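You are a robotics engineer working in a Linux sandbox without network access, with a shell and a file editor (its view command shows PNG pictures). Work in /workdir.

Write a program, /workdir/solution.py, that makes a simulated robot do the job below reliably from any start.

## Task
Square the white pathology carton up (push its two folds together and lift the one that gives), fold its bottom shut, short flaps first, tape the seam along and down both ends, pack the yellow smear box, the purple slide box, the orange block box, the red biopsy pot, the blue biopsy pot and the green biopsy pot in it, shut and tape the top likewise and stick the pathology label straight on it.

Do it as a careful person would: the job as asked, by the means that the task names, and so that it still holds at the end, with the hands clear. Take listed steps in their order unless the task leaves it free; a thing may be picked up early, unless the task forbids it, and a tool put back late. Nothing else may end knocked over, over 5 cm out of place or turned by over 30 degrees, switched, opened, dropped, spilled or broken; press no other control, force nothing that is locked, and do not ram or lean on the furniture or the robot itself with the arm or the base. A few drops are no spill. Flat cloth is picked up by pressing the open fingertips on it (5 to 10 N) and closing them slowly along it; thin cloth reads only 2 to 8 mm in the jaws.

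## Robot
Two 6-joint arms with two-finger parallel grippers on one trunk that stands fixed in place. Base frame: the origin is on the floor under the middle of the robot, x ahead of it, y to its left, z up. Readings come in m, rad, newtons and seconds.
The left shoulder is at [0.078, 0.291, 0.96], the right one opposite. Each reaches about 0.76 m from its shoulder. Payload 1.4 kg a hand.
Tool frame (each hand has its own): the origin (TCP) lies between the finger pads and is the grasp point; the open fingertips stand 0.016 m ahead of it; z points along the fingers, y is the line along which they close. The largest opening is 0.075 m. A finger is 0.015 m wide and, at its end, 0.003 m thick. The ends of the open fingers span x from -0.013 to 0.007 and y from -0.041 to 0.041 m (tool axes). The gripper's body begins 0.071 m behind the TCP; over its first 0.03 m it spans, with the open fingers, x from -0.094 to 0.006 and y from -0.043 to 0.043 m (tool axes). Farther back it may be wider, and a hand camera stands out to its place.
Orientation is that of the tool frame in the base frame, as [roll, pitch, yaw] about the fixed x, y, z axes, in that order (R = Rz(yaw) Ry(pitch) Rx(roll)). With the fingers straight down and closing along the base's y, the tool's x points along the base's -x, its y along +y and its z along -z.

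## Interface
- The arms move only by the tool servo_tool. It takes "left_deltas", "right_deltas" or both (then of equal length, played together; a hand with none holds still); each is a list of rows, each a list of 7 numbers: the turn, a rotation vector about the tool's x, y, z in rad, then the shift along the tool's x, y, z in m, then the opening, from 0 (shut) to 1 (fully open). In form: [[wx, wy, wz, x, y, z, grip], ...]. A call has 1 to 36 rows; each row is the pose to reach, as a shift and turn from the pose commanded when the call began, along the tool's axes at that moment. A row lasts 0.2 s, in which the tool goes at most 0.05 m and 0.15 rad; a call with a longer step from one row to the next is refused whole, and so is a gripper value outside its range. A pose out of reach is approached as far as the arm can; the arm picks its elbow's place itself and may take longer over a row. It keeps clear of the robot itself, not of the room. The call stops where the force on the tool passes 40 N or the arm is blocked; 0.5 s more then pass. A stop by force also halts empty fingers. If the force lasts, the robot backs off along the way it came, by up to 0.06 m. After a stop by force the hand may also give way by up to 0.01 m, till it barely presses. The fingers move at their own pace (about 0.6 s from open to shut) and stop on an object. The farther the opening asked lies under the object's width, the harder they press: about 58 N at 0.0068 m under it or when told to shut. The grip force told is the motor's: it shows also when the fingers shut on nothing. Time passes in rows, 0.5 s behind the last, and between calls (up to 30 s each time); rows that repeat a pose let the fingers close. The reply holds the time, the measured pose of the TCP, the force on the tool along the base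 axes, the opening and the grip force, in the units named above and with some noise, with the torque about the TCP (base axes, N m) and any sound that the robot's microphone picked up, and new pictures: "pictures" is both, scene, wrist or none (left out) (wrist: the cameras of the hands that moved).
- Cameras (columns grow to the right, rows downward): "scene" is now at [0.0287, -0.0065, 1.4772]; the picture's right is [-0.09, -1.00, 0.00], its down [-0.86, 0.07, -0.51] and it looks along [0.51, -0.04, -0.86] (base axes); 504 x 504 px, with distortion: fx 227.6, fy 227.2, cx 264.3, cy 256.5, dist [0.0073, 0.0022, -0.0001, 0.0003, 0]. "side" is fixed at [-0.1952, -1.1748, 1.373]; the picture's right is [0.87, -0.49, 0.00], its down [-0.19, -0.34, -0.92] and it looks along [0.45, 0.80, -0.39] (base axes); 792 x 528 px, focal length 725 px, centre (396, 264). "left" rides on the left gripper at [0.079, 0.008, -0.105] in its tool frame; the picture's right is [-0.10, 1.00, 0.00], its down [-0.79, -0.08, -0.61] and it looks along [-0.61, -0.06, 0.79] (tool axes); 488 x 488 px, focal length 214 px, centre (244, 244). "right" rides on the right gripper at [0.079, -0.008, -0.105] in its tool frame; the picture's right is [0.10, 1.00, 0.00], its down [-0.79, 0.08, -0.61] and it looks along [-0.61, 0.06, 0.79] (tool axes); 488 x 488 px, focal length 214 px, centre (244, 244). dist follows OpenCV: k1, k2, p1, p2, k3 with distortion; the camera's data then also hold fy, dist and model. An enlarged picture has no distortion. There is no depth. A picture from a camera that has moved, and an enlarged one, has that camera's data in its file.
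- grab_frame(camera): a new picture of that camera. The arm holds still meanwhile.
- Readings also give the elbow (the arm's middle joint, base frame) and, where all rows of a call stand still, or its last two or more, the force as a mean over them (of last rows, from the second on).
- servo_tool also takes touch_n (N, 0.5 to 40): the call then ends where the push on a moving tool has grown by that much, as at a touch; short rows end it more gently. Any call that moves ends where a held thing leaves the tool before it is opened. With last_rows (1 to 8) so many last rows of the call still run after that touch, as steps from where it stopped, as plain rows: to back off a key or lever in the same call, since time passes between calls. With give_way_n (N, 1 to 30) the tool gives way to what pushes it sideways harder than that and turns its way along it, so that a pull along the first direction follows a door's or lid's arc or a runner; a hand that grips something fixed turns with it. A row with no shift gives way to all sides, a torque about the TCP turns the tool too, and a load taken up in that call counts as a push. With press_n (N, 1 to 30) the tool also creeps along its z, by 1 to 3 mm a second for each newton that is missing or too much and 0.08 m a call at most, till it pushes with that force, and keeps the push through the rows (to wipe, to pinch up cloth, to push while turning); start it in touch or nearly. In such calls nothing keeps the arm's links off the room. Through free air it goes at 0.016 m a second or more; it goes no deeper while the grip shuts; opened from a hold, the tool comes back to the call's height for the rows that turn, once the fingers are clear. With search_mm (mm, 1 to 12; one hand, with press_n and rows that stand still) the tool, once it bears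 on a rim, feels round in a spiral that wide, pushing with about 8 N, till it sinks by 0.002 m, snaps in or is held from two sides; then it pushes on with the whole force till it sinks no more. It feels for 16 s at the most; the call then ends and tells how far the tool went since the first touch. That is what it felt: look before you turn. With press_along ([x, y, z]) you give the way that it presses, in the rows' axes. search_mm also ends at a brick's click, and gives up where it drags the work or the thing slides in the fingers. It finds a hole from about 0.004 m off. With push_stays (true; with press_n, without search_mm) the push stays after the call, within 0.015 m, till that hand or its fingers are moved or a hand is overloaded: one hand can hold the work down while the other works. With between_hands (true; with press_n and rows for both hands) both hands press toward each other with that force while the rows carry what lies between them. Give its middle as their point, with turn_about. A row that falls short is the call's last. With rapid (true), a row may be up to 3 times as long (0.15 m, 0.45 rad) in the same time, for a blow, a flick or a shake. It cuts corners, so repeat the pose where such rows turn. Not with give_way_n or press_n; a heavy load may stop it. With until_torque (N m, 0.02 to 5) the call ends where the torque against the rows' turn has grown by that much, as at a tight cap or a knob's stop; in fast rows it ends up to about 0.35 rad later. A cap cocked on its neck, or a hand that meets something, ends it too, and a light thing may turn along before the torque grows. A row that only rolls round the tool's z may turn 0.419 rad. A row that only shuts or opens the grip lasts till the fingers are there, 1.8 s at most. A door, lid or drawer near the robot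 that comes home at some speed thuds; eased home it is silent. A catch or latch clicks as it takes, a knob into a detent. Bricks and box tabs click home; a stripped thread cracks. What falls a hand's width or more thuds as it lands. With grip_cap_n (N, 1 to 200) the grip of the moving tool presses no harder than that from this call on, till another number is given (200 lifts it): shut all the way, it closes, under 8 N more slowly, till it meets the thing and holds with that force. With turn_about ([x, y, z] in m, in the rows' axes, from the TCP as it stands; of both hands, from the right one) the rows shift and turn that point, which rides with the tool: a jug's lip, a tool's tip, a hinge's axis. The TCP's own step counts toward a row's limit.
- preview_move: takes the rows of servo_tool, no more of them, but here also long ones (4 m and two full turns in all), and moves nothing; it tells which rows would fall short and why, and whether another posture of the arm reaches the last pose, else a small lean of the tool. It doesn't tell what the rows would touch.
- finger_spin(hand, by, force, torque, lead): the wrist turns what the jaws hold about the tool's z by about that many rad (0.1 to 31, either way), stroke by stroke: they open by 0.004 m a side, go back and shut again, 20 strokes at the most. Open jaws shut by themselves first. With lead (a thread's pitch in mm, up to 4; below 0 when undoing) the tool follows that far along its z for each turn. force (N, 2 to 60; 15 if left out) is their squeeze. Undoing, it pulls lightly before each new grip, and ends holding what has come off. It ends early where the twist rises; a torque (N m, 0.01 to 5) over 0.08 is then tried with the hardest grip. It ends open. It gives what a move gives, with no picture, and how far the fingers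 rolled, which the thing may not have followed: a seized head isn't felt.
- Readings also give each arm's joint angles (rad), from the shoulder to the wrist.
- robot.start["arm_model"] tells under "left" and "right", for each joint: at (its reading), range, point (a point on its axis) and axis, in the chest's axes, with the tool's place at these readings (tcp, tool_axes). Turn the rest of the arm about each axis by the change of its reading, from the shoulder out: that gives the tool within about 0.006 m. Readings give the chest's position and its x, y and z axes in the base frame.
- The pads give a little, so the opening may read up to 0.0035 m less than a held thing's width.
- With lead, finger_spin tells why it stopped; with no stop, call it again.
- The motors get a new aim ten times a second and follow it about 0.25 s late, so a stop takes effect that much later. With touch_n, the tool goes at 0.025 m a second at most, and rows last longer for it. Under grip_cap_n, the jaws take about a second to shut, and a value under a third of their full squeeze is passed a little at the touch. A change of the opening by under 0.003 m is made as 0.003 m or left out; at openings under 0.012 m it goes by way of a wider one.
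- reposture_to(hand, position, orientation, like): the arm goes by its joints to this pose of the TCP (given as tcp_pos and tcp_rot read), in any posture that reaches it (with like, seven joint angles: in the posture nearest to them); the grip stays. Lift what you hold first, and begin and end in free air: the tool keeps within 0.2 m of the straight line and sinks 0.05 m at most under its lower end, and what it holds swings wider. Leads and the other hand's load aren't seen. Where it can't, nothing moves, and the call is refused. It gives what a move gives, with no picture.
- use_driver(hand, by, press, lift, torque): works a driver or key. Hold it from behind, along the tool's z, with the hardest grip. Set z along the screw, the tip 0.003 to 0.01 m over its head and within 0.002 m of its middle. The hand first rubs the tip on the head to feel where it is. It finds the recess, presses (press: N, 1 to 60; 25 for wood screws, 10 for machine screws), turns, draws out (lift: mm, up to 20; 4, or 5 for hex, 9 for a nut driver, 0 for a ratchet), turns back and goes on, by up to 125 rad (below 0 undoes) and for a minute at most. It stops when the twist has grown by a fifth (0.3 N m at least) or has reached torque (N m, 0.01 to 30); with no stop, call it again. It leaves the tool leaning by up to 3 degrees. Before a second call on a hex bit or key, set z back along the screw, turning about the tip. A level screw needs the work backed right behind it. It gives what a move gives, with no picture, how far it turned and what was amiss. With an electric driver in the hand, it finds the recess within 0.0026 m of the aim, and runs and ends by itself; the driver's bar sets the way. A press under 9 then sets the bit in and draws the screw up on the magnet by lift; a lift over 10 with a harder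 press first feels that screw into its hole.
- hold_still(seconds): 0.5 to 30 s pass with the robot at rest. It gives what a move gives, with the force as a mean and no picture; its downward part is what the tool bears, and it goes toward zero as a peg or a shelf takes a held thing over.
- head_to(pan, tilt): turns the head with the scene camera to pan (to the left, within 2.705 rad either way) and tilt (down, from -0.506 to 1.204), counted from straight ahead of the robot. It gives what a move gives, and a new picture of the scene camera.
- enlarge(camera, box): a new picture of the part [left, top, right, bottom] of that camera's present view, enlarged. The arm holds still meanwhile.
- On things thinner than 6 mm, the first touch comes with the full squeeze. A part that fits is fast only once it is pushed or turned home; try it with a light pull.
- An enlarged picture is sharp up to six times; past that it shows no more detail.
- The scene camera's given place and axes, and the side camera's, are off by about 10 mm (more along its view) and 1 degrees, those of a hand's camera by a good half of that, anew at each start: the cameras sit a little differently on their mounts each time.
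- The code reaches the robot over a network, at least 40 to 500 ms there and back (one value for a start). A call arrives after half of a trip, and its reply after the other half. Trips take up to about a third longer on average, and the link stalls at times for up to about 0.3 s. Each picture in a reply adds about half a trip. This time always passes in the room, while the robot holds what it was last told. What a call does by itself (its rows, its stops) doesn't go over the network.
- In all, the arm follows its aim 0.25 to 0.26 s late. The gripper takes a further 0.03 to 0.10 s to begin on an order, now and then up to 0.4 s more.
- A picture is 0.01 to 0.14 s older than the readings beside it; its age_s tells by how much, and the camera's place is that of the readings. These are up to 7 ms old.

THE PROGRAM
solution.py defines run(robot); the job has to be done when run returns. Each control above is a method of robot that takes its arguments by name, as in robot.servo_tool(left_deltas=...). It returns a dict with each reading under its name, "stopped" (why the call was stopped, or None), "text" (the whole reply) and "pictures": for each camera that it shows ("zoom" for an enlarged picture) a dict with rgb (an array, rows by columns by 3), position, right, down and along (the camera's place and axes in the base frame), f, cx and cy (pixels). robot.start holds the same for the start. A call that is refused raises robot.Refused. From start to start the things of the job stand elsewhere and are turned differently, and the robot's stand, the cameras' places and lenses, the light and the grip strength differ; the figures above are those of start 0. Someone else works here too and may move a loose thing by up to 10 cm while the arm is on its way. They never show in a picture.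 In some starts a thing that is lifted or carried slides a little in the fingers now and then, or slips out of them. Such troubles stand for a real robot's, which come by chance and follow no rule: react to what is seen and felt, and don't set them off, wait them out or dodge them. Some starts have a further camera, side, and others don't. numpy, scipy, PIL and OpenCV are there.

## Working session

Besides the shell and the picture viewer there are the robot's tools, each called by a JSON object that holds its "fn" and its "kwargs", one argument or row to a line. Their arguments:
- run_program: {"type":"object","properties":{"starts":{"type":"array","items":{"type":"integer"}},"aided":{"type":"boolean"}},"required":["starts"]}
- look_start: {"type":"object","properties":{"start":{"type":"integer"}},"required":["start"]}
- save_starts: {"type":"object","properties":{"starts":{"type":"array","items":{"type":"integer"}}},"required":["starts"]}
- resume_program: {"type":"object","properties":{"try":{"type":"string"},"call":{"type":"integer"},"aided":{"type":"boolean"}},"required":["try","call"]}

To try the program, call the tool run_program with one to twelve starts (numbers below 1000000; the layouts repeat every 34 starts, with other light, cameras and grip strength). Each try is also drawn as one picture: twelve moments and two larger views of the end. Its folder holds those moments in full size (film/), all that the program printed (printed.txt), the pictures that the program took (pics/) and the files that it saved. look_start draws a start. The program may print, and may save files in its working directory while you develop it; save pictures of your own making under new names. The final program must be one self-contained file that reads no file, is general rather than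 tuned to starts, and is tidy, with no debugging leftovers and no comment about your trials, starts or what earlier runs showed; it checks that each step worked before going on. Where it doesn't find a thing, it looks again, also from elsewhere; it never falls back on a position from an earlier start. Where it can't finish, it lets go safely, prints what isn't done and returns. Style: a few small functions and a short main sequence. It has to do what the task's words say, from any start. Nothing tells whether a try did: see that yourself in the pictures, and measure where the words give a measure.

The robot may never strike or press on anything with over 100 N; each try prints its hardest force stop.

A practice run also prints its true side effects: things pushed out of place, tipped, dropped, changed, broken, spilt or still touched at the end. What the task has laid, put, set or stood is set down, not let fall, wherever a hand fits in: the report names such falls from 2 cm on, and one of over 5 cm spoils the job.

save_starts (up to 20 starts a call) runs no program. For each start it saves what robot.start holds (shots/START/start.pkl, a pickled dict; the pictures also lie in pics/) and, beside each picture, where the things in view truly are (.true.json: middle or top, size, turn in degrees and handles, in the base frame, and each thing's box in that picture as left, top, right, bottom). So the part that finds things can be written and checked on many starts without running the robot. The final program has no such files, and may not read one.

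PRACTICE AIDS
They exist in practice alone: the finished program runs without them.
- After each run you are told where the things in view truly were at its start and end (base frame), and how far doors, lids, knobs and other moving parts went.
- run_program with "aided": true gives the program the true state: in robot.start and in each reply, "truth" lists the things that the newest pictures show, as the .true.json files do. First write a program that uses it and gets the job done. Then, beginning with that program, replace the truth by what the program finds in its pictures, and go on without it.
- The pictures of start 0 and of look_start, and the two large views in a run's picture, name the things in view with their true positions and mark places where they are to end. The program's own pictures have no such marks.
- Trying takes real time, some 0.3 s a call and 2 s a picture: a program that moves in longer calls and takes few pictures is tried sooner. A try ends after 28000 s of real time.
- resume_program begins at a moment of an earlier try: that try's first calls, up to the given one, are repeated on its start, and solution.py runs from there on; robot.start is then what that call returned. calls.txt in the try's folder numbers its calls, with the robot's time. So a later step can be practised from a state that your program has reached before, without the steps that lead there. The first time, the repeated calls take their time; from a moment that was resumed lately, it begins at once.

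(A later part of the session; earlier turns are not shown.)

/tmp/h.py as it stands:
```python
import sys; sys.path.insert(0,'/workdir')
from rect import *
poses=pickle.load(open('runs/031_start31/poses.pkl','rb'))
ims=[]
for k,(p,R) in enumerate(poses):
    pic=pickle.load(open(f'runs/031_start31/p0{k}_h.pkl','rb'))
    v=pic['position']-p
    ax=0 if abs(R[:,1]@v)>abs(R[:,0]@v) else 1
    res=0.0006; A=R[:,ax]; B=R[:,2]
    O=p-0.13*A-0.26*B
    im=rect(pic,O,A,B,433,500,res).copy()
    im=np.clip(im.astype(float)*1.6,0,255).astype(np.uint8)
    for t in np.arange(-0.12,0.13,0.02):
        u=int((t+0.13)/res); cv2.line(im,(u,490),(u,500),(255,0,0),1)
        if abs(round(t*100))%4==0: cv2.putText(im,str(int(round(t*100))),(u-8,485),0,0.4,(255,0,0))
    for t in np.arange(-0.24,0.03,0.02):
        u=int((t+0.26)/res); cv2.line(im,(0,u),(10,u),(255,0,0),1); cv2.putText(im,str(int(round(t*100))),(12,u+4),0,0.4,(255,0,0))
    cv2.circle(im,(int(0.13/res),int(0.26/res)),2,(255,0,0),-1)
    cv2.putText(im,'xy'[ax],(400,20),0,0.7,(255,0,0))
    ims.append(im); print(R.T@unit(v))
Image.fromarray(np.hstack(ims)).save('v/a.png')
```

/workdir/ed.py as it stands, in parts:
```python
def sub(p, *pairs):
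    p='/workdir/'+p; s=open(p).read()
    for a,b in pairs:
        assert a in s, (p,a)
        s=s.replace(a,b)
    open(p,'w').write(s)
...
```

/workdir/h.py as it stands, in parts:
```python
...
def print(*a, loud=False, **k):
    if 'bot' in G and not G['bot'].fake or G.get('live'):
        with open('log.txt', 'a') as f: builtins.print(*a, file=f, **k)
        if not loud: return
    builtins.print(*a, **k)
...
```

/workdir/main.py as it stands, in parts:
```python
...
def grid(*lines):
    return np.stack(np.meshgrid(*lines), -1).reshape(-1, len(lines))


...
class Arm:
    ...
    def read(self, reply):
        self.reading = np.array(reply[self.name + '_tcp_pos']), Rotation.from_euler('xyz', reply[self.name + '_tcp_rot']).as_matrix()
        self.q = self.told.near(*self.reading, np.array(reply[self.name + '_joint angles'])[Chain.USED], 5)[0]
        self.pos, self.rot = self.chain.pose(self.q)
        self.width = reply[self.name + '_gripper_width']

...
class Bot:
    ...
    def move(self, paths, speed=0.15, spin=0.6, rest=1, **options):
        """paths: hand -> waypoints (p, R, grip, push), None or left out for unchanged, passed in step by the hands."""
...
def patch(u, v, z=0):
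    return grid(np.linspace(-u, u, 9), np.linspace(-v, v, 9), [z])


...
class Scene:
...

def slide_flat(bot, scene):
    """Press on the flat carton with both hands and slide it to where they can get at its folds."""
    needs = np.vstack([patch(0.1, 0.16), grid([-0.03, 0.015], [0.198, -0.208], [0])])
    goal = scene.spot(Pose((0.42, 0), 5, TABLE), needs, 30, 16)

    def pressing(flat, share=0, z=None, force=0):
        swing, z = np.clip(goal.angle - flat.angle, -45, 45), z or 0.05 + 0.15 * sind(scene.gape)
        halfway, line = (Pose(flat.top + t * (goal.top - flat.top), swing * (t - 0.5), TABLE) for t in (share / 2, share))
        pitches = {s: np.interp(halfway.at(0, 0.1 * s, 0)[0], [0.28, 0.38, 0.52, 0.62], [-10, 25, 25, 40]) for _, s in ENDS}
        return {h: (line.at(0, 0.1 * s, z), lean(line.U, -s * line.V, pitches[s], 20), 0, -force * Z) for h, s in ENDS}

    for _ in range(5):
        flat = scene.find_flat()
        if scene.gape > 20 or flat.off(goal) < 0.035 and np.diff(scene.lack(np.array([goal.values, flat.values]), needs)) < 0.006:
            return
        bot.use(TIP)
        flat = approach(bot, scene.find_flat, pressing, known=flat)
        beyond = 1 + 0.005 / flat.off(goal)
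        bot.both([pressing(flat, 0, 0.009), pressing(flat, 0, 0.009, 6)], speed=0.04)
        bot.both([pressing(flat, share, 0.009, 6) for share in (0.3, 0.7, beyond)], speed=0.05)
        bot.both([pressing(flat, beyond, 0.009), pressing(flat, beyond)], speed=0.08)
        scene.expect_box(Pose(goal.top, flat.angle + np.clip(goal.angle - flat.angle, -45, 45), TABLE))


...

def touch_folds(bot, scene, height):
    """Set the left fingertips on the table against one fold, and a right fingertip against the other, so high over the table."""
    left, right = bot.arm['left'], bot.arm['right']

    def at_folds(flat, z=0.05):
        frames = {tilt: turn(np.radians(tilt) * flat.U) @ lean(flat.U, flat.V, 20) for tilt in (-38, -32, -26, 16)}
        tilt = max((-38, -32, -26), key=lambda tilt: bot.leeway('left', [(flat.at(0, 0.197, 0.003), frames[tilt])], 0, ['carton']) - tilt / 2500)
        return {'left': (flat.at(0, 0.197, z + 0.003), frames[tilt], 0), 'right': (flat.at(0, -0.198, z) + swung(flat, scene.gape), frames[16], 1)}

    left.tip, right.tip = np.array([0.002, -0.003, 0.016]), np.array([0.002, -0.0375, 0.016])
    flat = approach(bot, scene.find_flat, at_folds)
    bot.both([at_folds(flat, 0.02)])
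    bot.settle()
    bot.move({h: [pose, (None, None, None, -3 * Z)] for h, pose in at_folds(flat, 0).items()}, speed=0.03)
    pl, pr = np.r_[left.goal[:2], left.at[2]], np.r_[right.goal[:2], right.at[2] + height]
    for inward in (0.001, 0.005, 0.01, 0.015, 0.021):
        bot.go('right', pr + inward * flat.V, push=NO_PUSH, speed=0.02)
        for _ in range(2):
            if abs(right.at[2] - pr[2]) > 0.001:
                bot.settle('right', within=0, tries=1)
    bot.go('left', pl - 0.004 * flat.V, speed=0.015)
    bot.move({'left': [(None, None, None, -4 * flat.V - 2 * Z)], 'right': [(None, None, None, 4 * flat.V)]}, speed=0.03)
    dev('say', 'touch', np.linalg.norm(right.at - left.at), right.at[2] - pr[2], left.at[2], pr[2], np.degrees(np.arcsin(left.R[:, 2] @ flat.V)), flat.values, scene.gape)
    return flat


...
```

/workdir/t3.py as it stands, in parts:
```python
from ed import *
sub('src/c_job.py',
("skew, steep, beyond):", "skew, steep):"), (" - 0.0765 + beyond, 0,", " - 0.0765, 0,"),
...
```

```bash
cd /workdir && sed -n 180,186p runs/138_start1077/calls.txt | cut -c1-250; python - <<'E'
import re
for s,(a,b) in (('1077',(150,480)),('1074',(150,640)),('1075',(150,460))):
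    L=open(f'runs/138_start{s}/calls.txt').read().splitlines()
    out=[];prev=None
    for l in L:
        m=re.match(r'\s*(\d+)\D+?([\d.]+)\s*s?\W+(\w+)',l)
        if not m: continue
        n,t,name=int(m[1]),float(m[2]),m[3]
        if a<=n<=b and prev is not None:
            out.append(f'{t-prev:.1f}' if name.startswith('servo') else name[0].upper())
        prev=t
    print(s,' '.join(out))
E
grep -n "def softness" -A8 src/a_*.py; grep -n "^TABLE\|TABLE," src/a_*.py | head -3; grep -n "def find_flat" -A26 src/b_scene.py | cut -c1-190; cat go.sh
```

```text
180 227.3 s servo_tool
181 228.7 s servo_tool
182 229.9 s servo_tool
183 231.3 s servo_tool
184 232.8 s servo_tool
185 234.0 s servo_tool
186 235.3 s servo_tool
1077 H E 1.5 1.3 1.1 1.0 1.1 2.6 2.7 2.1 H E H E 2.0 1.9 H E 1.6 1.2 1.1 1.0 1.1 1.1 1.2 1.0 2.1 1.2 1.1 1.3 1.2 1.4 1.2 1.4 1.5 1.2 1.3 1.2 1.3 1.2 1.3 1.1 1.2 0.9 1.1 1.0 1.1 1.2 0.9 1.0 1.1 1.1 3.2 3.0 R H E H E 3.6 3.1 H E 1.6 1.3 1.0 1.1 1.1 1.0 1.1 2.0 1.3 1.0 1.1 1.0 1.3 1.0 1.2 1.3 1.2 1.5 1.4 1.3 1.3 1.3 1.2 1.3 1.4 1.5 1.6 1.4 1.6 1.4 1.5 2.9 1.2 1.3 0.8 1.1 1.1 1.0 1.4 0.8 1.1 1.0 1.1 3.1 2.8 H E H E 7.5 3.1 H E 4.9 1.3 1.1 1.2 1.0 1.3 1.2 1.1 2.0 1.3 1.0 1.1 1.0 1.1 1.1 1.4 1.0 1.1 1.2 1.3 1.3 1.4 1.5 1.2 1.3 1.2 2.5 1.3 1.4 1.3 0.9 1.1 1.0 1.1 1.2 0.9 1.0 1.1 1.1 3.1 2.9 H E 7.7 R 3.0 H E 4.5 1.3 1.0 1.1 1.0 3.5 1.5 2.4 H E H E 4.8 1.7 H E 4.9 1.3 1.0 1.1 1.1 2.0 1.3 1.1 1.1 1.1 1.3 1.2 1.3 1.3 1.4 1.5 1.2 1.5 1.2 1.3 1.3 1.2 1.5 1.4 1.9 1.8 1.3 1.3 0.8 1.1 1.1 1.1 1.2 0.9 1.0 1.1 1.2 3.1 2.9 H E 7.5 3.3 H E 1.5 1.3 1.1 1.0 1.1 3.1 1.4 2.3 H E H E 1.9 1.7 H E 1.5 1.2 1.1 1.1 1.1 1.2 1.1 2.1 1.3 1.1 1.0 1.1 1.0 1.1 1.2 1.1 1.0 1.2 1.3 1.0 1.3 1.4 1.5 1.2 1.3 1.2 1.3 1.3 1.4 1.5 1.4 1.5 1.4 1.5 4.3 1.3 1.7 3.7 2.6 7.9 1.1 3.7 2.7 3.3 H E H E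 5.2 2.5 H E 1.6 1.1 2.2 7.2 2.9 1.7 1.5 0.8 4.7 1.7 2.9 2.5 H E H E H E 3.3 1.2 H E 1.5 1.2 1.1 1.7 3.4 2.3 1.4 0.9 1.3 H E H E 3.8 2.7 2.3
1074 E H E 3.2 4.1 R H E 1.5 1.4 1.1 1.0 1.2 2.6 3.5 2.0 H E 1.9 1.6 H E 1.5 1.2 1.0 1.0 1.0 2.7 1.8 2.0 H E 1.7 1.5 H E 1.5 1.2 2.7 1.6 2.0 H E 1.5 1.3 H E 1.5 1.3 1.0 1.0 1.0 2.6 1.5 2.0 H E 1.5 1.2 H E 1.5 1.2 1.0 1.1 1.1 2.6 1.4 2.1 H E 2.0 2.0 H E 1.5 1.2 1.1 1.0 1.0 1.0 1.1 1.0 2.0 1.4 1.0 1.1 1.2 1.0 1.2 1.2 1.4 1.4 1.4 1.2 1.2 1.3 1.2 1.1 1.2 0.9 1.0 0.8 0.8 0.8 0.8 1.4 0.8 1.1 1.0 1.0 5.4 3.4 R H E 3.3 R 4.1 R H E 1.5 1.2 1.0 1.0 1.1 2.6 1.8 2.0 H E 4.6 1.2 H E 1.5 1.2 1.0 1.0 1.0 2.8 1.4 2.0 H E 1.5 1.2 H E 1.5 1.2 1.0 1.0 2.7 1.5 2.1 H E H E 1.9 2.1 H E 1.5 1.3 1.0 1.0 1.0 1.0 1.1 2.0 1.2 1.0 1.0 1.0 1.3 1.2 1.2 1.0 1.0 1.3 1.4 1.4 1.2 1.3 1.2 1.2 1.2 1.2 1.5 1.4 1.5 1.4 1.4 1.4 2.8 1.5 1.2 0.8 1.0 0.8 0.9 0.8 0.8 1.3 0.8 1.0 1.2 1.1 3.5 3.4 H E H E 6.5 3.7 H E 5.1 1.2 1.0 1.1 1.0 1.2 1.0 1.0 1.9 0.8 1.3 1.0 1.0 1.2 1.0 1.0 1.3 1.0 1.0 1.2 1.2 1.5 1.4 1.2 1.3 2.2 1.2 1.2 1.2 0.9 1.0 0.8 0.8 0.8 1.3 0.8 1.0 1.0 1.1 3.5 3.5 H E H E 6.4 3.6 H E 4.7 1.3 1.2 1.0 1.0 1.1 1.0 1.0 1.6 0.9 0.8 1.2 1.0 1.0 1.0 1.3 1.2 1.2 1.2 1.5 1.4 1.2 1.0 2.1 1.2 1.3 1.2 0.8 1.0 0.8 0.8 0.9 0.8 1.2 0.8 1.0 1.0 1.1 3.3 3.4 H E H E 6.5 3.6 H E 4.9 1.2 1.0 1.1 1.0 1.0 1.0 1.0 1.7 0.8 0.8 1.2 1.0 1.1 1.0 1.2 1.2 1.3 1.2 1.4 1.4 1.2 1.9 1.2 1.2 1.2 0.8 1.1 0.8 0.8 1.0 1.2 0.8 1.3 1.0 1.0 0.8 H E 7.0 R 1.9 H E 1.5 1.2 1.1 1.0 1.0 3.6 1.5 2.6 H E 4.4 1.2 R H E 1.4 1.3 1.0 2.6 1.4 2.1 H E 1.5 1.3 H E 1.5 1.2 1.1 1.0 2.7 1.4 2.0 H E 4.2 1.4 H E 1.5 1.2 1.0 1.1 1.0 2.6 1.4 2.1 H E H E 1.9 2.3 H E 1.5 1.2 1.0 1.0 1.1 1.0 1.0 1.0 1.9 0.9 1.4 1.0 1.0 1.0 1.3 1.2 1.2 1.2 1.4 1.5 1.2 1.3 1.2 1.2 1.4 1.2 1.4 1.5 1.4 1.4 1.5 4.2 1.2 1.7 2.6 2.6 7.8 1.1 3.6 2.6 3.8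 H E H E 4.7 3.1 H E 1.5 1.0 1.0 1.1 2.2 6.6 3.0 1.6 1.9 0.8 3.8 1.7 3.1 2.2 H E H E H E 3.1 1.6 2.6 2.1
1075 E 1.5 1.2 0.9 2.6 3.4 2.0 H E H E 1.9 1.3 H E 1.5 1.1 1.0 1.0 1.0 1.1 1.0 2.0 1.4 1.0 0.9 1.2 1.2 1.2 1.6 1.3 1.0 1.4 1.2 1.1 0.8 1.0 1.1 1.0 1.1 0.8 1.0 1.0 1.1 3.0 2.9 H E 3.7 3.4 H E 1.4 1.2 0.9 1.0 1.0 2.6 1.8 2.0 H E 4.6 1.2 H E 4.8 1.2 1.0 1.0 0.9 2.6 1.4 2.0 H E H E 5.3 1.4 H E 5.2 1.2 1.0 1.0 1.0 0.9 2.0 1.2 1.0 1.0 1.1 1.0 1.2 1.2 1.6 1.3 1.0 1.2 1.2 1.2 0.7 1.0 1.0 1.0 1.2 0.7 1.1 1.0 1.0 2.8 3.0 H E 3.4 3.4 H E 1.4 1.2 0.9 1.0 1.0 2.6 2.0 2.0 H E 1.4 1.2 H E 4.5 1.2 0.9 1.0 3.0 1.4 2.3 H E 4.5 1.2 H E 1.4 1.2 1.0 1.0 1.0 2.5 1.4 2.0 H E 4.8 1.1 H E 1.4 1.2 1.2 2.6 1.4 2.1 H E 1.5 1.2 H E 1.4 1.2 1.0 1.0 2.6 1.3 2.0 H E 1.9 1.3 H E 5.2 1.1 1.0 1.1 1.0 1.0 0.9 2.0 1.2 1.0 1.1 1.0 1.2 1.2 1.4 1.5 1.0 1.4 1.2 1.2 0.7 1.0 1.0 1.0 1.1 0.8 1.0 1.0 0.9 2.8 3.2 H E H E 3.3 2.9 H E 4.9 1.2 1.0 1.0 0.9 1.0 1.0 1.0 2.0 1.1 1.0 1.2 1.2 1.1 1.4 1.4 1.0 1.4 1.1 1.2 0.8 1.0 0.9 1.0 1.2 0.8 0.9 1.0 1.0 2.8 3.0 H E H E 6.9 3.0 H E 4.9 1.2 1.0 1.1 0.9 1.0 2.0 1.3 1.0 0.9 1.0 1.2 1.1 1.2 1.0 1.6 1.3 1.0 1.4 1.2 1.2 0.7 1.0 1.0 0.9 1.2 0.8 1.0 1.0 0.9 2.8 3.0 H E H E 3.3 3.0 H E 4.7 1.2 0.9 1.0 1.0 1.0 1.1 1.0
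250:    def softness(self, way):
251-        """How far the tool's command has to lead for each newton that the tip pushes this way."""
252-        J = self.chain.jacobian(self.wanted)
253-        return np.linalg.norm(J[:3] @ (J.T @ np.r_[way, np.cross(self.R @ self.tip, way)] / self.STIFFNESS))
254-
255-    def lead(self):
256-        return self.way * self.friction + self.bend
257-
258-    def command(self):
13:TABLE = 0.74
351:    def find_flat(self):
352-        def hints(view):
353-            plan = self.plan(view, TABLE)
354-            return [(np.r_[p, 0, 0], 0.06, 90) for p in self.patches(pale(plan) & (plan.max(-1) > 140) & self.near, 0.25)]
355-
356-        def check(view, values, share):
357-            if self.box is None:
358-                ways = [values, values + [0, 0, 180, 0]]
359-                values = min(ways, key=lambda way: view.sample(view.tone, view.project(flat_wire(way)[0][::3].reshape(2, 4, 3).mean(1))).sum())
360-            elif share < 0.9 and self.pried:
361-                fits = [fit(flat_wire, view.search(flat_wire, np.r_[self.box.values, gape], 0.1, 24), [0.01, 0.01, 4, 0.2 + min(gape, 4)], [view], (7, 4, 3))
362-                        for gape in (0, 5, 10, 16, 24, 33, 44, 56, 70)]
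363-                values, seen, found = max(fits, key=lambda result: 2 * result[2].sum() - result[1].sum())
364-                dev("fit", "gape", view, flat_wire, values, seen, found)
365-                share = found.sum() / (seen.sum() + 4)
366-            return share, values
367-
368-        values = self.locate('flat carton', flat_wire, 0.55, self.box and np.r_[self.box.values, self.gape], hints, 0.65, check, [0.2 + min(self.gape, 4)])
369-        self.gape = values[3] * (values[3] > 2)
370-        return self.expect_box(Pose(values, wrap(values[2]), TABLE))
371-
372-    def find_box(self, *doubtful, least=0.6):
373-        """The squared carton, with its skew and the angles of its flaps; the doubtful flaps are looked for at every angle."""
374-        height = self.box.top[2]
375-        guess = np.r_[self.box.values, self.skew, self.flaps]
376-
377-        def wire(values):
#!/bin/bash
# go.sh "runs/N stage"|"" until "talk,stages" [start|all]: build, configure the dev stub, dry run; ONLY=a,b picks the steps
cd /workdir; ./build.sh; export OMP_NUM_THREADS=1 OPENBLAS_NUM_THREADS=1
printf "import sys; sys.path.insert(0,'/workdir')\nfrom h import staged\ndef run(robot): staged(robot)\n" > solution.py
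python - "$1" "$2" "$3" "$ONLY" <<'Q'
import sys,json; json.dump({'from':sys.argv[1],'until':sys.argv[2],'talk':sys.argv[3].split(','),'only':[s for s in sys.argv[4].split(',') if s]},open('/workdir/conf.json','w'))
Q
[ "$4" = none ] || python h.py $4 2>&1 | tail -${TAIL:-36} | cut -c1-${CUT:-220}
```

```bash
cd /workdir && python - <<'E'
from ed import *
sub('src/c_job.py',
('''def slide_flat(bot, scene):
    """Press on the flat carton with both hands and slide it to where they can get at its folds."""
    needs = np.vstack([patch(0.1, 0.16), grid([-0.03, 0.015], [0.198, -0.208], [0])])
''','''def slide_flat(bot, scene, spare):
    """Press on the flat carton with both hands and slide it to where they can get at its folds, with room to spare at the left one."""
    needs = np.vstack([patch(0.1, 0.16), grid([-0.03, 0.015], [0.198 + spare, 0.198, -0.208], [0])])
'''),
('def touch_folds(bot, scene, height):','def touch_folds(bot, scene, height, tilts, down):'),
('for tilt in (-38, -32, -26, 16)}','for tilt in (*tilts, 16)}'),
('tilt = max((-38, -32, -26), key','tilt = max(tilts, key'),
("""    bot.move({h: [pose, (None, None, None, -3 * Z)] for h, pose in at_folds(flat, 0).items()}, speed=0.03)
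""","""    bot.move({h: [pose, (None, None, None, -(down if h == 'left' else 3) * Z)] for h, pose in at_folds(flat, 0).items()}, speed=0.03)
"""),
("[(None, None, None, -4 * flat.V - 2 * Z)], 'right': [(None, None, None, 4 * flat.V)]","[(None, None, None, -4 * flat.V - (down - 1) * Z)], 'right': [(None, None, None, 4 * flat.V)]"),
('''    slide_flat(bot, scene)
    height, force = ((0.0075, 22), (0.006, 26), (0.009, 26))[bot.tries % 3]
    flat = touch_folds(bot, scene, height)
''','''    stays_flat = bot.tries > 1 and not scene.gape
    spare, tilts, down = (0.04, [-26 - 6 * (bot.tries % 2)], 6) if stays_flat else (0, [-38, -32, -26], 3)
    height, force = ((0.0075, 22), (0.006, 26), (0.009, 26))[bot.tries % 3]
    slide_flat(bot, scene, spare)
    flat = touch_folds(bot, scene, height, tilts, down)
'''))
E
grep -n "def room" -A14 src/b_scene.py | cut -c1-200; grep -n "slide_flat\|touch_folds" src/*.py h.py | cut -c1-120
./go.sh "" square "square" none; sed -i 's/stays_flat = bot.tries > 1 and not scene.gape/stays_flat = not scene.gape/' main.py; grep -n "stays_flat" main.py; grep -n "TRIES" h.py main.py | head; python -c "import main"
```

```text
213:    def room(self, points, firm, avoid):
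214-        """How far the points keep from what stands on the table and from the blocks to avoid; the firm ones also from its edge."""
215-        gaps = [self.lookup(self.free, points), self.lookup(self.inside, points) + np.where(firm, 0.035, 1), *(distance(points, block) for block in avoid)]
216-        return np.min(gaps, axis=(0, -1))
217-
218-    def lack(self, places, points, avoid=()):
219-        """For places (x, y, angle) of a thing that covers these points of the table, how much room is wanting."""
220-        avoid = [*avoid, *(self.bot.things[name] for name in GUN if name in self.bot.things)]
221-        firm = (np.abs(points[:, 1]) < 0.5 * points[:, 1].max()) | (np.abs(points[:, 0]) < 0.04)
222-        return (0.035 - self.room(poses_spread(places, points + (TABLE + 0.025) * Z), firm, avoid)).clip(0)
223-
224-    def spot(self, wanted, points=STANDING, swing=0, weight=8, avoid=()):
225-        """The pose next to the wanted one that has room for a thing."""
226-        line = np.arange(-0.15, 0.151, 0.01)
227-        offsets = grid(line, line, np.arange(-swing, swing + 1, 5))
src/c_job.py:54:def slide_flat(bot, scene, spare):
src/c_job.py:87:def touch_folds(bot, scene, height, tilts, down):
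src/c_job.py:144:    slide_flat(bot, scene, spare)
src/c_job.py:145:    flat = touch_folds(bot, scene, height, tilts, down)
1453:    stays_flat = not scene.gape
1454:    spare, tilts, down = (0.04, [-26 - 6 * (bot.tries % 2)], 6) if stays_flat else (0, [-38, -32, -26], 3)
main.py:2349:TRIES = 8
main.py:2362:    for attempt in range(TRIES):
main.py:2371:            if attempt == TRIES - 1:
```

{"fn": "run_program", "kwargs": {
  "starts": [1075,1041,1007,1063,1077,1060,1061,1062],
  "aided": true
}}

```text
start 1075: the program ran to its end; ended at 264 s after 209 calls; force stops 0; side effects: none; picture: runs/140_start1075/film.png
truly, at the start (base frame, m): white pathology carton middle [0.508, -0.013, 0.742], turned -108.0 degrees; yellow smear box middle [0.614, 0.377, 0.755], turned 122.0 degrees; white pathology carton inside top [0.465, 0.001, 0.818], turned -108.0 degrees; purple slide box middle [0.467, 0.292, 0.759], turned 123.0 degrees; orange block box middle [0.54, 0.334, 0.761], turned 116.0 degrees; red biopsy pot middle [0.419, 0.374, 0.765], turned 120.0 degrees; blue biopsy pot middle [0.492, 0.417, 0.765], turned 120.0 degrees; green biopsy pot middle [0.566, 0.459, 0.765], turned 120.0 degrees; pathology label middle [0.462, -0.538, 0.815], turned -91.0 degrees; white pathology carton back bottom flap middle [0.377, -0.129, 0.751], turned to 0.0 degrees (shut 90.0, open 0.0); white pathology carton front bottom flap middle [0.423, 0.014, 0.742], turned to 0.0 degrees (shut 90.0, open 0.0); white pathology carton left bottom flap middle [0.438, 0.046, 0.748], turned to 0.0 degrees (shut 90.0, open 0.0); white pathology carton back wall middle [0.462, -0.156, 0.751], turned to 178.0 degrees (shut 90.0, open 0.0); white pathology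 carton left wall middle [0.518, 0.02, 0.748], turned to 2.0 degrees (shut 90.0, open 0.0); white pathology carton back top flap middle [0.546, -0.183, 0.751], turned to 0.0 degrees (shut 90.0, open 0.0); white pathology carton front top flap middle [0.592, -0.04, 0.742], turned to 0.0 degrees (shut 90.0, open 0.0)
truly, at the end (base frame, m): white pathology carton middle [0.434, 0.077, 0.742], turned -76.0 degrees; yellow smear box middle [0.614, 0.377, 0.755], turned 122.0 degrees; white pathology carton inside top [0.391, 0.067, 0.818], turned -76.0 degrees; purple slide box middle [0.467, 0.292, 0.759], turned 123.0 degrees; orange block box middle [0.54, 0.334, 0.761], turned 116.0 degrees; red biopsy pot middle [0.419, 0.374, 0.765], turned 120.0 degrees; blue biopsy pot middle [0.492, 0.417, 0.765], turned 120.0 degrees; green biopsy pot middle [0.566, 0.459, 0.765], turned 120.0 degrees; pathology label middle [0.462, -0.538, 0.815], turned -91.0 degrees; label feeder middle [0.488, -0.539, 0.777], turned -91.0 degrees; specimen tray middle [0.52, 0.369, 0.746], turned 120.0 degrees; red tape gun middle [0.515, -0.359, 0.769], turned -5.0 degrees
truly, parts that move: white pathology carton back bottom flap turns from 90 (shut) to 0 (open) degrees: 0 at the start, 0 to 0 on the way, -0 at the end; white pathology carton front bottom flap turns from 90 (shut) to 0 (open) degrees: 0 at the start, 0 to 0.1 on the way, 0.1 at the end; white pathology carton left bottom flap turns from 90 (shut) to 0 (open) degrees: 0 at the start, 0 to 0 on the way, -0 at the end; white pathology carton back wall turns from 90 (shut) to 0 (open) degrees: 178 at the start, 45 to 178 on the way, 95.4 at the end; white pathology carton left wall turns from 90 (shut) to 0 (open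) degrees: 2 at the start, 2 to 135 on the way, 84.6 at the end; white pathology carton back top flap turns from 90 (shut) to 0 (open) degrees: 0 at the start, 0 to 0 on the way, -0 at the end; white pathology carton front top flap turns from 90 (shut) to 0 (open) degrees: 0 at the start, 0 to 0 on the way, 0 at the end; white pathology carton left top flap turns from 90 (shut) to 0 (open) degrees: 0 at the start, 0 to 0 on the way, -0 at the end

start 1041: the program ran to its end; ended at 280 s after 207 calls; force stops 0; side effects: none; picture: runs/140_start1041/film.png
truly, at the start (base frame, m): white pathology carton middle [0.508, -0.013, 0.742], turned -108.0 degrees; yellow smear box middle [0.614, 0.377, 0.755], turned 122.0 degrees; white pathology carton inside top [0.465, 0.001, 0.818], turned -108.0 degrees; purple slide box middle [0.467, 0.292, 0.759], turned 123.0 degrees; orange block box middle [0.54, 0.334, 0.761], turned 116.0 degrees; red biopsy pot middle [0.419, 0.374, 0.765], turned 120.0 degrees; blue biopsy pot middle [0.492, 0.417, 0.765], turned 120.0 degrees; green biopsy pot middle [0.566, 0.459, 0.765], turned 120.0 degrees; pathology label middle [0.462, -0.538, 0.815], turned -91.0 degrees; white pathology carton back bottom flap middle [0.377, -0.129, 0.751], turned to 0.0 degrees (shut 90.0, open 0.0); white pathology carton right bottom flap middle [0.37, -0.163, 0.744], turned to -0.0 degrees (shut 90.0, open 0.0); white pathology carton front bottom flap middle [0.423, 0.014, 0.742], turned to 0.0 degrees (shut 90.0, open 0.0); white pathology carton left bottom flap middle [0.438, 0.046, 0.748], turned to 0.0 degrees (shut 90.0, open 0.0); white pathology carton back wall middle [0.462, -0.156, 0.751], turned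 to 178.0 degrees (shut 90.0, open 0.0); specimen tray middle [0.52, 0.369, 0.746], turned 120.0 degrees; white pathology carton left wall middle [0.518, 0.02, 0.748], turned to 2.0 degrees (shut 90.0, open 0.0)
truly, at the end (base frame, m): white pathology carton middle [0.442, 0.052, 0.742], turned -77.0 degrees; yellow smear box middle [0.614, 0.377, 0.755], turned 122.0 degrees; white pathology carton inside top [0.398, 0.043, 0.818], turned -77.0 degrees; purple slide box middle [0.467, 0.292, 0.759], turned 123.0 degrees; orange block box middle [0.54, 0.334, 0.761], turned 116.0 degrees; red biopsy pot middle [0.419, 0.374, 0.765], turned 120.0 degrees; blue biopsy pot middle [0.492, 0.417, 0.765], turned 120.0 degrees; green biopsy pot middle [0.566, 0.459, 0.765], turned 120.0 degrees; pathology label middle [0.462, -0.538, 0.815], turned -91.0 degrees; label feeder middle [0.488, -0.539, 0.777], turned -91.0 degrees; specimen tray middle [0.52, 0.369, 0.746], turned 120.0 degrees; red tape gun middle [0.515, -0.359, 0.769], turned -5.0 degrees
truly, parts that move: white pathology carton back bottom flap turns from 90 (shut) to 0 (open) degrees: 0 at the start, 0 to 0 on the way, -0 at the end; white pathology carton right bottom flap turns from 90 (shut) to 0 (open) degrees: -0 at the start, -0 to -0 on the way, -0 at the end; white pathology carton front bottom flap turns from 90 (shut) to 0 (open) degrees: 0 at the start, 0 to 0 on the way, 0 at the end; white pathology carton left bottom flap turns from 90 (shut) to 0 (open) degrees: 0 at the start, 0 to 0 on the way, -0 at the end; white pathology carton back wall turns from 90 (shut) to 0 (open) degrees: 178 at the start, 45 to 178 on the way, 88.2 at the end; white pathology carton left wall turns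 from 90 (shut) to 0 (open) degrees: 2 at the start, 2 to 135 on the way, 91.8 at the end; white pathology carton back top flap turns from 90 (shut) to 0 (open) degrees: 0 at the start, 0 to 0 on the way, 0 at the end; white pathology carton left top flap turns from 90 (shut) to 0 (open) degrees: 0 at the start, 0 to 0 on the way, 0 at the end

start 1007: the program ran to its end; ended at 295 s after 214 calls; force stops 0; side effects: none; picture: runs/140_start1007/film.png
truly, at the start (base frame, m): white pathology carton middle [0.508, -0.013, 0.742], turned -108.0 degrees; yellow smear box middle [0.614, 0.377, 0.755], turned 122.0 degrees; white pathology carton inside top [0.465, 0.001, 0.818], turned -108.0 degrees; purple slide box middle [0.467, 0.292, 0.759], turned 123.0 degrees; orange block box middle [0.54, 0.334, 0.761], turned 116.0 degrees; red biopsy pot middle [0.419, 0.374, 0.765], turned 120.0 degrees; blue biopsy pot middle [0.492, 0.417, 0.765], turned 120.0 degrees; green biopsy pot middle [0.566, 0.459, 0.765], turned 120.0 degrees; pathology label middle [0.462, -0.538, 0.815], turned -91.0 degrees; white pathology carton back bottom flap middle [0.377, -0.129, 0.751], turned to 0.0 degrees (shut 90.0, open 0.0); white pathology carton front bottom flap middle [0.423, 0.014, 0.742], turned to 0.0 degrees (shut 90.0, open 0.0); white pathology carton left bottom flap middle [0.438, 0.046, 0.748], turned to 0.0 degrees (shut 90.0, open 0.0); white pathology carton back wall middle [0.462, -0.156, 0.751], turned to 178.0 degrees (shut 90.0, open 0.0); white pathology carton left wall middle [0.518, 0.02, 0.748], turned to 2.0 degrees (shut 90.0, open 0.0); white pathology carton back top flap middle [0.546, -0.183, 0.751], turned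 to 0.0 degrees (shut 90.0, open 0.0); white pathology carton front top flap middle [0.592, -0.04, 0.742], turned to 0.0 degrees (shut 90.0, open 0.0)
truly, at the end (base frame, m): white pathology carton middle [0.474, 0.016, 0.742], turned -96.0 degrees; yellow smear box middle [0.614, 0.377, 0.755], turned 122.0 degrees; white pathology carton inside top [0.429, 0.021, 0.818], turned -96.0 degrees; purple slide box middle [0.467, 0.292, 0.759], turned 123.0 degrees; orange block box middle [0.54, 0.334, 0.761], turned 116.0 degrees; red biopsy pot middle [0.419, 0.374, 0.765], turned 120.0 degrees; blue biopsy pot middle [0.492, 0.417, 0.765], turned 120.0 degrees; green biopsy pot middle [0.566, 0.459, 0.765], turned 120.0 degrees; pathology label middle [0.462, -0.538, 0.815], turned -91.0 degrees; label feeder middle [0.488, -0.539, 0.777], turned -91.0 degrees; specimen tray middle [0.52, 0.369, 0.746], turned 120.0 degrees; red tape gun middle [0.515, -0.359, 0.769], turned -5.0 degrees
truly, parts that move: white pathology carton back bottom flap turns from 90 (shut) to 0 (open) degrees: 0 at the start, 0 to 0 on the way, 0 at the end; white pathology carton front bottom flap turns from 90 (shut) to 0 (open) degrees: 0 at the start, 0 to 0 on the way, 0 at the end; white pathology carton left bottom flap turns from 90 (shut) to 0 (open) degrees: 0 at the start, 0 to 0 on the way, 0 at the end; white pathology carton back wall turns from 90 (shut) to 0 (open) degrees: 178 at the start, 45 to 178 on the way, 88 at the end; white pathology carton left wall turns from 90 (shut) to 0 (open) degrees: 2 at the start, 2 to 135 on the way, 92 at the end; white pathology carton back top flap turns from 90 (shut) to 0 (open) degrees: 0 at the start, 0 to 0 on the way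, 0 at the end; white pathology carton front top flap turns from 90 (shut) to 0 (open) degrees: 0 at the start, 0 to 0 on the way, 0 at the end; white pathology carton left top flap turns from 90 (shut) to 0 (open) degrees: 0 at the start, 0 to 0 on the way, 0 at the end

start 1063: the program ran to its end; ended at 327 s after 262 calls; force stops 0; side effects: none; picture: runs/140_start1063/film.png
truly, at the start (base frame, m): white pathology carton middle [0.477, 0.031, 0.742], turned -83.0 degrees; yellow smear box middle [0.528, 0.404, 0.755], turned 158.0 degrees; white pathology carton inside top [0.433, 0.026, 0.818], turned -83.0 degrees; purple slide box middle [0.458, 0.249, 0.759], turned 159.0 degrees; orange block box middle [0.493, 0.327, 0.761], turned 152.0 degrees; red biopsy pot middle [0.372, 0.288, 0.765], turned 156.0 degrees; blue biopsy pot middle [0.407, 0.366, 0.765], turned 156.0 degrees; green biopsy pot middle [0.442, 0.443, 0.765], turned 156.0 degrees; pathology label middle [0.49, -0.513, 0.815], turned -106.0 degrees; white pathology carton front bottom flap middle [0.389, 0.021, 0.742], turned to 0.0 degrees (shut 90.0, open 0.0); specimen tray middle [0.457, 0.343, 0.746], turned 156.0 degrees; white pathology carton back bottom flap middle [0.407, -0.128, 0.751], turned to 0.0 degrees (shut 90.0, open 0.0); white pathology carton left bottom flap middle [0.389, 0.056, 0.748], turned to 0.0 degrees (shut 90.0, open 0.0); white pathology carton right bottom flap middle [0.415, -0.162, 0.744], turned to -0.0 degrees (shut 90.0, open 0.0); white pathology carton left wall middle [0.473, 0.066, 0.748], turned to 2.0 degrees (shut 90.0, open 0.0); white pathology carton back wall middle [0.495, -0.118, 0.751], turned to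 178.0 degrees (shut 90.0, open 0.0)
truly, at the end (base frame, m): yellow smear box middle [0.528, 0.404, 0.755], turned 158.0 degrees; white pathology carton inside top [0.384, 0.012, 0.818], turned -90.0 degrees; purple slide box middle [0.458, 0.249, 0.759], turned 159.0 degrees; orange block box middle [0.493, 0.327, 0.761], turned 152.0 degrees; red biopsy pot middle [0.372, 0.288, 0.765], turned 156.0 degrees; blue biopsy pot middle [0.407, 0.366, 0.765], turned 156.0 degrees; green biopsy pot middle [0.442, 0.443, 0.765], turned 156.0 degrees; pathology label middle [0.49, -0.513, 0.815], turned -106.0 degrees; label feeder middle [0.515, -0.52, 0.777], turned -106.0 degrees; specimen tray middle [0.457, 0.343, 0.746], turned 156.0 degrees; red tape gun middle [0.478, -0.354, 0.769], turned -1.0 degrees
truly, parts that move: white pathology carton front bottom flap turns from 90 (shut) to 0 (open) degrees: 0 at the start, 0 to 0 on the way, 0 at the end; white pathology carton back bottom flap turns from 90 (shut) to 0 (open) degrees: 0 at the start, 0 to 0 on the way, 0 at the end; white pathology carton left bottom flap turns from 90 (shut) to 0 (open) degrees: 0 at the start, 0 to 0 on the way, 0 at the end; white pathology carton right bottom flap turns from 90 (shut) to 0 (open) degrees: -0 at the start, -0 to -0 on the way, 0 at the end; white pathology carton left wall turns from 90 (shut) to 0 (open) degrees: 2 at the start, 2 to 135 on the way, 135 at the end; white pathology carton back wall turns from 90 (shut) to 0 (open) degrees: 178 at the start, 45 to 178 on the way, 88 at the end; white pathology carton right wall turns from 90 (shut) to 0 (open) degrees: 2 at the start, 2 to 135 on the way, 92 at the end; white pathology carton left top flap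 turns from 90 (shut) to 0 (open) degrees: 0 at the start, 0 to 0 on the way, 0 at the end

start 1077: the program ran to its end; ended at 308 s after 229 calls; force stops 0; side effects: none; picture: runs/140_start1077/film.png
truly, at the start (base frame, m): white pathology carton middle [0.52, -0.032, 0.742], turned -91.0 degrees; yellow smear box middle [0.471, 0.225, 0.755], turned -12.0 degrees; white pathology carton inside top [0.476, -0.031, 0.818], turned -91.0 degrees; purple slide box middle [0.511, 0.39, 0.759], turned -11.0 degrees; orange block box middle [0.491, 0.308, 0.761], turned -18.0 degrees; red biopsy pot middle [0.604, 0.368, 0.765], turned -14.0 degrees; blue biopsy pot middle [0.584, 0.285, 0.765], turned -14.0 degrees; green biopsy pot middle [0.564, 0.203, 0.765], turned -14.0 degrees; pathology label middle [0.492, -0.554, 0.815], turned -81.0 degrees; white pathology carton front bottom flap middle [0.432, -0.03, 0.742], turned to 0.0 degrees (shut 90.0, open 0.0); white pathology carton left bottom flap middle [0.436, 0.005, 0.748], turned to 0.0 degrees (shut 90.0, open 0.0); white pathology carton back bottom flap middle [0.429, -0.18, 0.751], turned to 0.0 degrees (shut 90.0, open 0.0); white pathology carton right bottom flap middle [0.432, -0.215, 0.744], turned to -0.0 degrees (shut 90.0, open 0.0); white pathology carton left wall middle [0.521, 0.003, 0.748], turned to 2.0 degrees (shut 90.0, open 0.0); white pathology carton back wall middle [0.517, -0.182, 0.751], turned to 178.0 degrees (shut 90.0, open 0.0); white pathology carton right wall middle [0.517, -0.217, 0.744], turned to 2.0 degrees (shut 90.0, open 0.0)
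truly, at the end (base frame, m): white pathology carton middle [0.475, -0.019, 0.742], turned -68.0 degrees; yellow smear box middle [0.471, 0.225, 0.755], turned -12.0 degrees; white pathology carton inside top [0.434, -0.035, 0.818], turned -68.0 degrees; purple slide box middle [0.511, 0.39, 0.759], turned -11.0 degrees; orange block box middle [0.491, 0.308, 0.761], turned -18.0 degrees; red biopsy pot middle [0.604, 0.368, 0.765], turned -14.0 degrees; blue biopsy pot middle [0.584, 0.285, 0.765], turned -14.0 degrees; green biopsy pot middle [0.564, 0.203, 0.765], turned -14.0 degrees; pathology label middle [0.492, -0.554, 0.815], turned -81.0 degrees; label feeder middle [0.518, -0.55, 0.777], turned -81.0 degrees
truly, parts that move: white pathology carton front bottom flap turns from 90 (shut) to 0 (open) degrees: 0 at the start, 0 to 0 on the way, 0 at the end; white pathology carton left bottom flap turns from 90 (shut) to 0 (open) degrees: 0 at the start, 0 to 0 on the way, 0 at the end; white pathology carton back bottom flap turns from 90 (shut) to 0 (open) degrees: 0 at the start, 0 to 0 on the way, 0 at the end; white pathology carton right bottom flap turns from 90 (shut) to 0 (open) degrees: -0 at the start, -0 to -0 on the way, -0 at the end; white pathology carton left wall turns from 90 (shut) to 0 (open) degrees: 2 at the start, 2 to 96.3 on the way, 96.3 at the end; white pathology carton back wall turns from 90 (shut) to 0 (open) degrees: 178 at the start, 45 to 178 on the way, 90.7 at the end; white pathology carton right wall turns from 90 (shut) to 0 (open) degrees: 2 at the start, 2 to 135 on the way, 89.3 at the end; white pathology carton left top flap turns from 90 (shut) to 0 (open) degrees: 0 at the start, 0 to 0 on the way, 0 at the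 end

start 1060: the program ran to its end; ended at 332 s after 264 calls; force stops 0; side effects: none; picture: runs/140_start1060/film.png
truly, at the start (base frame, m): white pathology carton middle [0.451, 0.075, 0.742], turned -72.0 degrees; yellow smear box middle [0.339, 0.296, 0.755], turned -10.0 degrees; white pathology carton inside top [0.409, 0.061, 0.818], turned -72.0 degrees; purple slide box middle [0.373, 0.462, 0.759], turned -9.0 degrees; orange block box middle [0.356, 0.379, 0.761], turned -16.0 degrees; red biopsy pot middle [0.466, 0.443, 0.765], turned -12.0 degrees; blue biopsy pot middle [0.449, 0.36, 0.765], turned -12.0 degrees; green biopsy pot middle [0.432, 0.277, 0.765], turned -12.0 degrees; pathology label middle [0.416, -0.459, 0.815], turned -75.0 degrees; specimen tray middle [0.395, 0.371, 0.746], turned -12.0 degrees; white pathology carton front bottom flap middle [0.367, 0.047, 0.742], turned to 0.0 degrees (shut 90.0, open 0.0); white pathology carton left bottom flap middle [0.359, 0.082, 0.748], turned to 0.0 degrees (shut 90.0, open 0.0); white pathology carton back bottom flap middle [0.413, -0.095, 0.751], turned to 0.0 degrees (shut 90.0, open 0.0); white pathology carton right bottom flap middle [0.428, -0.127, 0.744], turned to -0.0 degrees (shut 90.0, open 0.0); white pathology carton left wall middle [0.44, 0.108, 0.748], turned to 2.0 degrees (shut 90.0, open 0.0); white pathology carton back wall middle [0.498, -0.068, 0.751], turned to 178.0 degrees (shut 90.0, open 0.0)
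truly, at the end (base frame, m): white pathology carton middle [0.493, 0.063, 0.742], turned -100.0 degrees; yellow smear box middle [0.339, 0.296, 0.755], turned -10.0 degrees; white pathology carton inside top [0.449, 0.071, 0.818], turned -100.0 degrees; purple slide box middle [0.373, 0.462, 0.759], turned -9.0 degrees; orange block box middle [0.356, 0.379, 0.761], turned -16.0 degrees; red biopsy pot middle [0.466, 0.443, 0.765], turned -12.0 degrees; blue biopsy pot middle [0.449, 0.36, 0.765], turned -12.0 degrees; green biopsy pot middle [0.432, 0.277, 0.765], turned -12.0 degrees; pathology label middle [0.416, -0.459, 0.815], turned -75.0 degrees; label feeder middle [0.441, -0.452, 0.777], turned -75.0 degrees; specimen tray middle [0.395, 0.371, 0.746], turned -12.0 degrees; red tape gun middle [0.432, -0.27, 0.769], turned -12.0 degrees
truly, parts that move: white pathology carton front bottom flap turns from 90 (shut) to 0 (open) degrees: 0 at the start, 0 to 0 on the way, 0 at the end; white pathology carton left bottom flap turns from 90 (shut) to 0 (open) degrees: 0 at the start, 0 to 0 on the way, 0 at the end; white pathology carton back bottom flap turns from 90 (shut) to 0 (open) degrees: 0 at the start, 0 to 0 on the way, 0 at the end; white pathology carton right bottom flap turns from 90 (shut) to 0 (open) degrees: -0 at the start, -0 to -0 on the way, -0 at the end; white pathology carton left wall turns from 90 (shut) to 0 (open) degrees: 2 at the start, 2 to 135 on the way, 135 at the end; white pathology carton back wall turns from 90 (shut) to 0 (open) degrees: 178 at the start, 45 to 178 on the way, 88.1 at the end; white pathology carton left top flap turns from 90 (shut) to 0 (open) degrees: 0 at the start, 0 to 0 on the way, 0 at the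 end; white pathology carton front top flap turns from 90 (shut) to 0 (open) degrees: 0 at the start, 0 to 0 on the way, 0 at the end

start 1061: the program ran to its end; ended at 296 s after 212 calls; force stops 0; side effects: none; picture: runs/140_start1061/film.png
truly, at the start (base frame, m): white pathology carton middle [0.5, 0.113, 0.742], turned -102.0 degrees; yellow smear box middle [0.513, 0.509, 0.755], turned -172.0 degrees; white pathology carton inside top [0.457, 0.122, 0.818], turned -102.0 degrees; purple slide box middle [0.531, 0.34, 0.759], turned -171.0 degrees; orange block box middle [0.522, 0.425, 0.761], turned -178.0 degrees; red biopsy pot middle [0.437, 0.33, 0.765], turned -174.0 degrees; blue biopsy pot middle [0.428, 0.415, 0.765], turned -174.0 degrees; green biopsy pot middle [0.419, 0.499, 0.765], turned -174.0 degrees; pathology label middle [0.527, -0.405, 0.815], turned -90.0 degrees; white pathology carton back bottom flap middle [0.382, -0.016, 0.751], turned to 0.0 degrees (shut 90.0, open 0.0); white pathology carton right bottom flap middle [0.379, -0.051, 0.744], turned to -0.0 degrees (shut 90.0, open 0.0); white pathology carton front bottom flap middle [0.413, 0.131, 0.742], turned to 0.0 degrees (shut 90.0, open 0.0); white pathology carton left bottom flap middle [0.424, 0.164, 0.748], turned to 0.0 degrees (shut 90.0, open 0.0); white pathology carton back wall middle [0.469, -0.034, 0.751], turned to 178.0 degrees (shut 90.0, open 0.0); specimen tray middle [0.482, 0.421, 0.746], turned -174.0 degrees; white pathology carton left wall middle [0.507, 0.147, 0.748], turned to 2.0 degrees (shut 90.0, open 0.0)
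truly, at the end (base frame, m): white pathology carton middle [0.447, 0.08, 0.742], turned -86.0 degrees; yellow smear box middle [0.513, 0.509, 0.755], turned -172.0 degrees; white pathology carton inside top [0.403, 0.077, 0.818], turned -86.0 degrees; purple slide box middle [0.531, 0.34, 0.759], turned -171.0 degrees; orange block box middle [0.522, 0.425, 0.761], turned -178.0 degrees; red biopsy pot middle [0.437, 0.33, 0.765], turned -174.0 degrees; blue biopsy pot middle [0.428, 0.415, 0.765], turned -174.0 degrees; green biopsy pot middle [0.419, 0.499, 0.765], turned -174.0 degrees; pathology label middle [0.527, -0.405, 0.815], turned -90.0 degrees; specimen tray middle [0.482, 0.421, 0.746], turned -174.0 degrees; label feeder middle [0.553, -0.404, 0.777], turned -90.0 degrees; white pathology carton left bottom flap middle [0.356, 0.183, 0.819], turned to 0.0 degrees (shut 90.0, open 0.0)
truly, parts that move: white pathology carton back bottom flap turns from 90 (shut) to 0 (open) degrees: 0 at the start, 0 to 0 on the way, 0 at the end; white pathology carton right bottom flap turns from 90 (shut) to 0 (open) degrees: -0 at the start, -0 to -0 on the way, -0 at the end; white pathology carton front bottom flap turns from 90 (shut) to 0 (open) degrees: 0 at the start, 0 to 0 on the way, 0 at the end; white pathology carton left bottom flap turns from 90 (shut) to 0 (open) degrees: 0 at the start, 0 to 0 on the way, 0 at the end; white pathology carton back wall turns from 90 (shut) to 0 (open) degrees: 178 at the start, 45 to 178 on the way, 92.4 at the end; white pathology carton left wall turns from 90 (shut) to 0 (open) degrees: 2 at the start, 2 to 135 on the way, 87.6 at the end; white pathology carton back top flap turns from 90 (shut) to 0 (open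) degrees: 0 at the start, 0 to 0 on the way, 0 at the end; white pathology carton left top flap turns from 90 (shut) to 0 (open) degrees: 0 at the start, 0 to 0 on the way, 0 at the end

start 1062: the program ran to its end; ended at 454 s after 303 calls; force stops 0; side effects: none; picture: runs/140_start1062/film.png
truly, at the start (base frame, m): white pathology carton middle [0.458, -0.01, 0.742], turned -104.0 degrees; yellow smear box middle [0.508, 0.379, 0.755], turned -172.0 degrees; white pathology carton inside top [0.414, 0.001, 0.818], turned -104.0 degrees; purple slide box middle [0.525, 0.21, 0.759], turned -171.0 degrees; orange block box middle [0.516, 0.295, 0.761], turned -178.0 degrees; red biopsy pot middle [0.43, 0.201, 0.765], turned -174.0 degrees; blue biopsy pot middle [0.422, 0.285, 0.765], turned -174.0 degrees; green biopsy pot middle [0.414, 0.37, 0.765], turned -174.0 degrees; pathology label middle [0.427, -0.543, 0.815], turned -106.0 degrees; white pathology carton back bottom flap middle [0.335, -0.134, 0.751], turned to 0.0 degrees (shut 90.0, open 0.0); white pathology carton front bottom flap middle [0.371, 0.011, 0.742], turned to 0.0 degrees (shut 90.0, open 0.0); white pathology carton right bottom flap middle [0.33, -0.169, 0.744], turned to -0.0 degrees (shut 90.0, open 0.0); white pathology carton left bottom flap middle [0.384, 0.045, 0.748], turned to 0.0 degrees (shut 90.0, open 0.0); white pathology carton back wall middle [0.421, -0.156, 0.751], turned to 178.0 degrees (shut 90.0, open 0.0); white pathology carton right wall middle [0.413, -0.19, 0.744], turned to 2.0 degrees (shut 90.0, open 0.0); white pathology carton left wall middle [0.466, 0.024, 0.748], turned to 2.0 degrees (shut 90.0, open 0.0)
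truly, at the end (base frame, m): yellow smear box middle [0.508, 0.383, 0.755], turned -172.0 degrees; white pathology carton inside top [0.354, 0.002, 0.818], turned -76.0 degrees; purple slide box middle [0.525, 0.213, 0.759], turned -171.0 degrees; orange block box middle [0.517, 0.298, 0.761], turned -178.0 degrees; red biopsy pot middle [0.431, 0.204, 0.765], turned -174.0 degrees; blue biopsy pot middle [0.422, 0.289, 0.765], turned -174.0 degrees; green biopsy pot middle [0.414, 0.373, 0.765], turned -174.0 degrees; pathology label middle [0.427, -0.543, 0.815], turned -106.0 degrees; label feeder middle [0.452, -0.55, 0.777], turned -106.0 degrees; red tape gun middle [0.491, -0.373, 0.769], turned -8.0 degrees; specimen tray middle [0.477, 0.294, 0.746], turned -174.0 degrees
truly, parts that move: white pathology carton back bottom flap turns from 90 (shut) to 0 (open) degrees: 0 at the start, 0 to 0 on the way, 0 at the end; white pathology carton front bottom flap turns from 90 (shut) to 0 (open) degrees: 0 at the start, 0 to 0.2 on the way, 0.2 at the end; white pathology carton right bottom flap turns from 90 (shut) to 0 (open) degrees: -0 at the start, -0.1 to -0 on the way, -0.1 at the end; white pathology carton left bottom flap turns from 90 (shut) to 0 (open) degrees: 0 at the start, 0 to 0 on the way, -0 at the end; white pathology carton back wall turns from 90 (shut) to 0 (open) degrees: 178 at the start, 45 to 178 on the way, 89.5 at the end; white pathology carton right wall turns from 90 (shut) to 0 (open) degrees: 2 at the start, 2 to 135 on the way, 90.5 at the end; white pathology carton left wall turns from 90 (shut) to 0 (open) degrees: 2 at the start, 2 to 100.4 on the way, 100.4 at the end; white pathology carton left top flap turns from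 90 (shut) to 0 (open) degrees: 0 at the start, 0 to 3.6 on the way, 3.6 at the end
square_up has not worked: the carton does not open.
   RETRY 222 square square_u:1459 lift_fol:1445 the carton does not open
```

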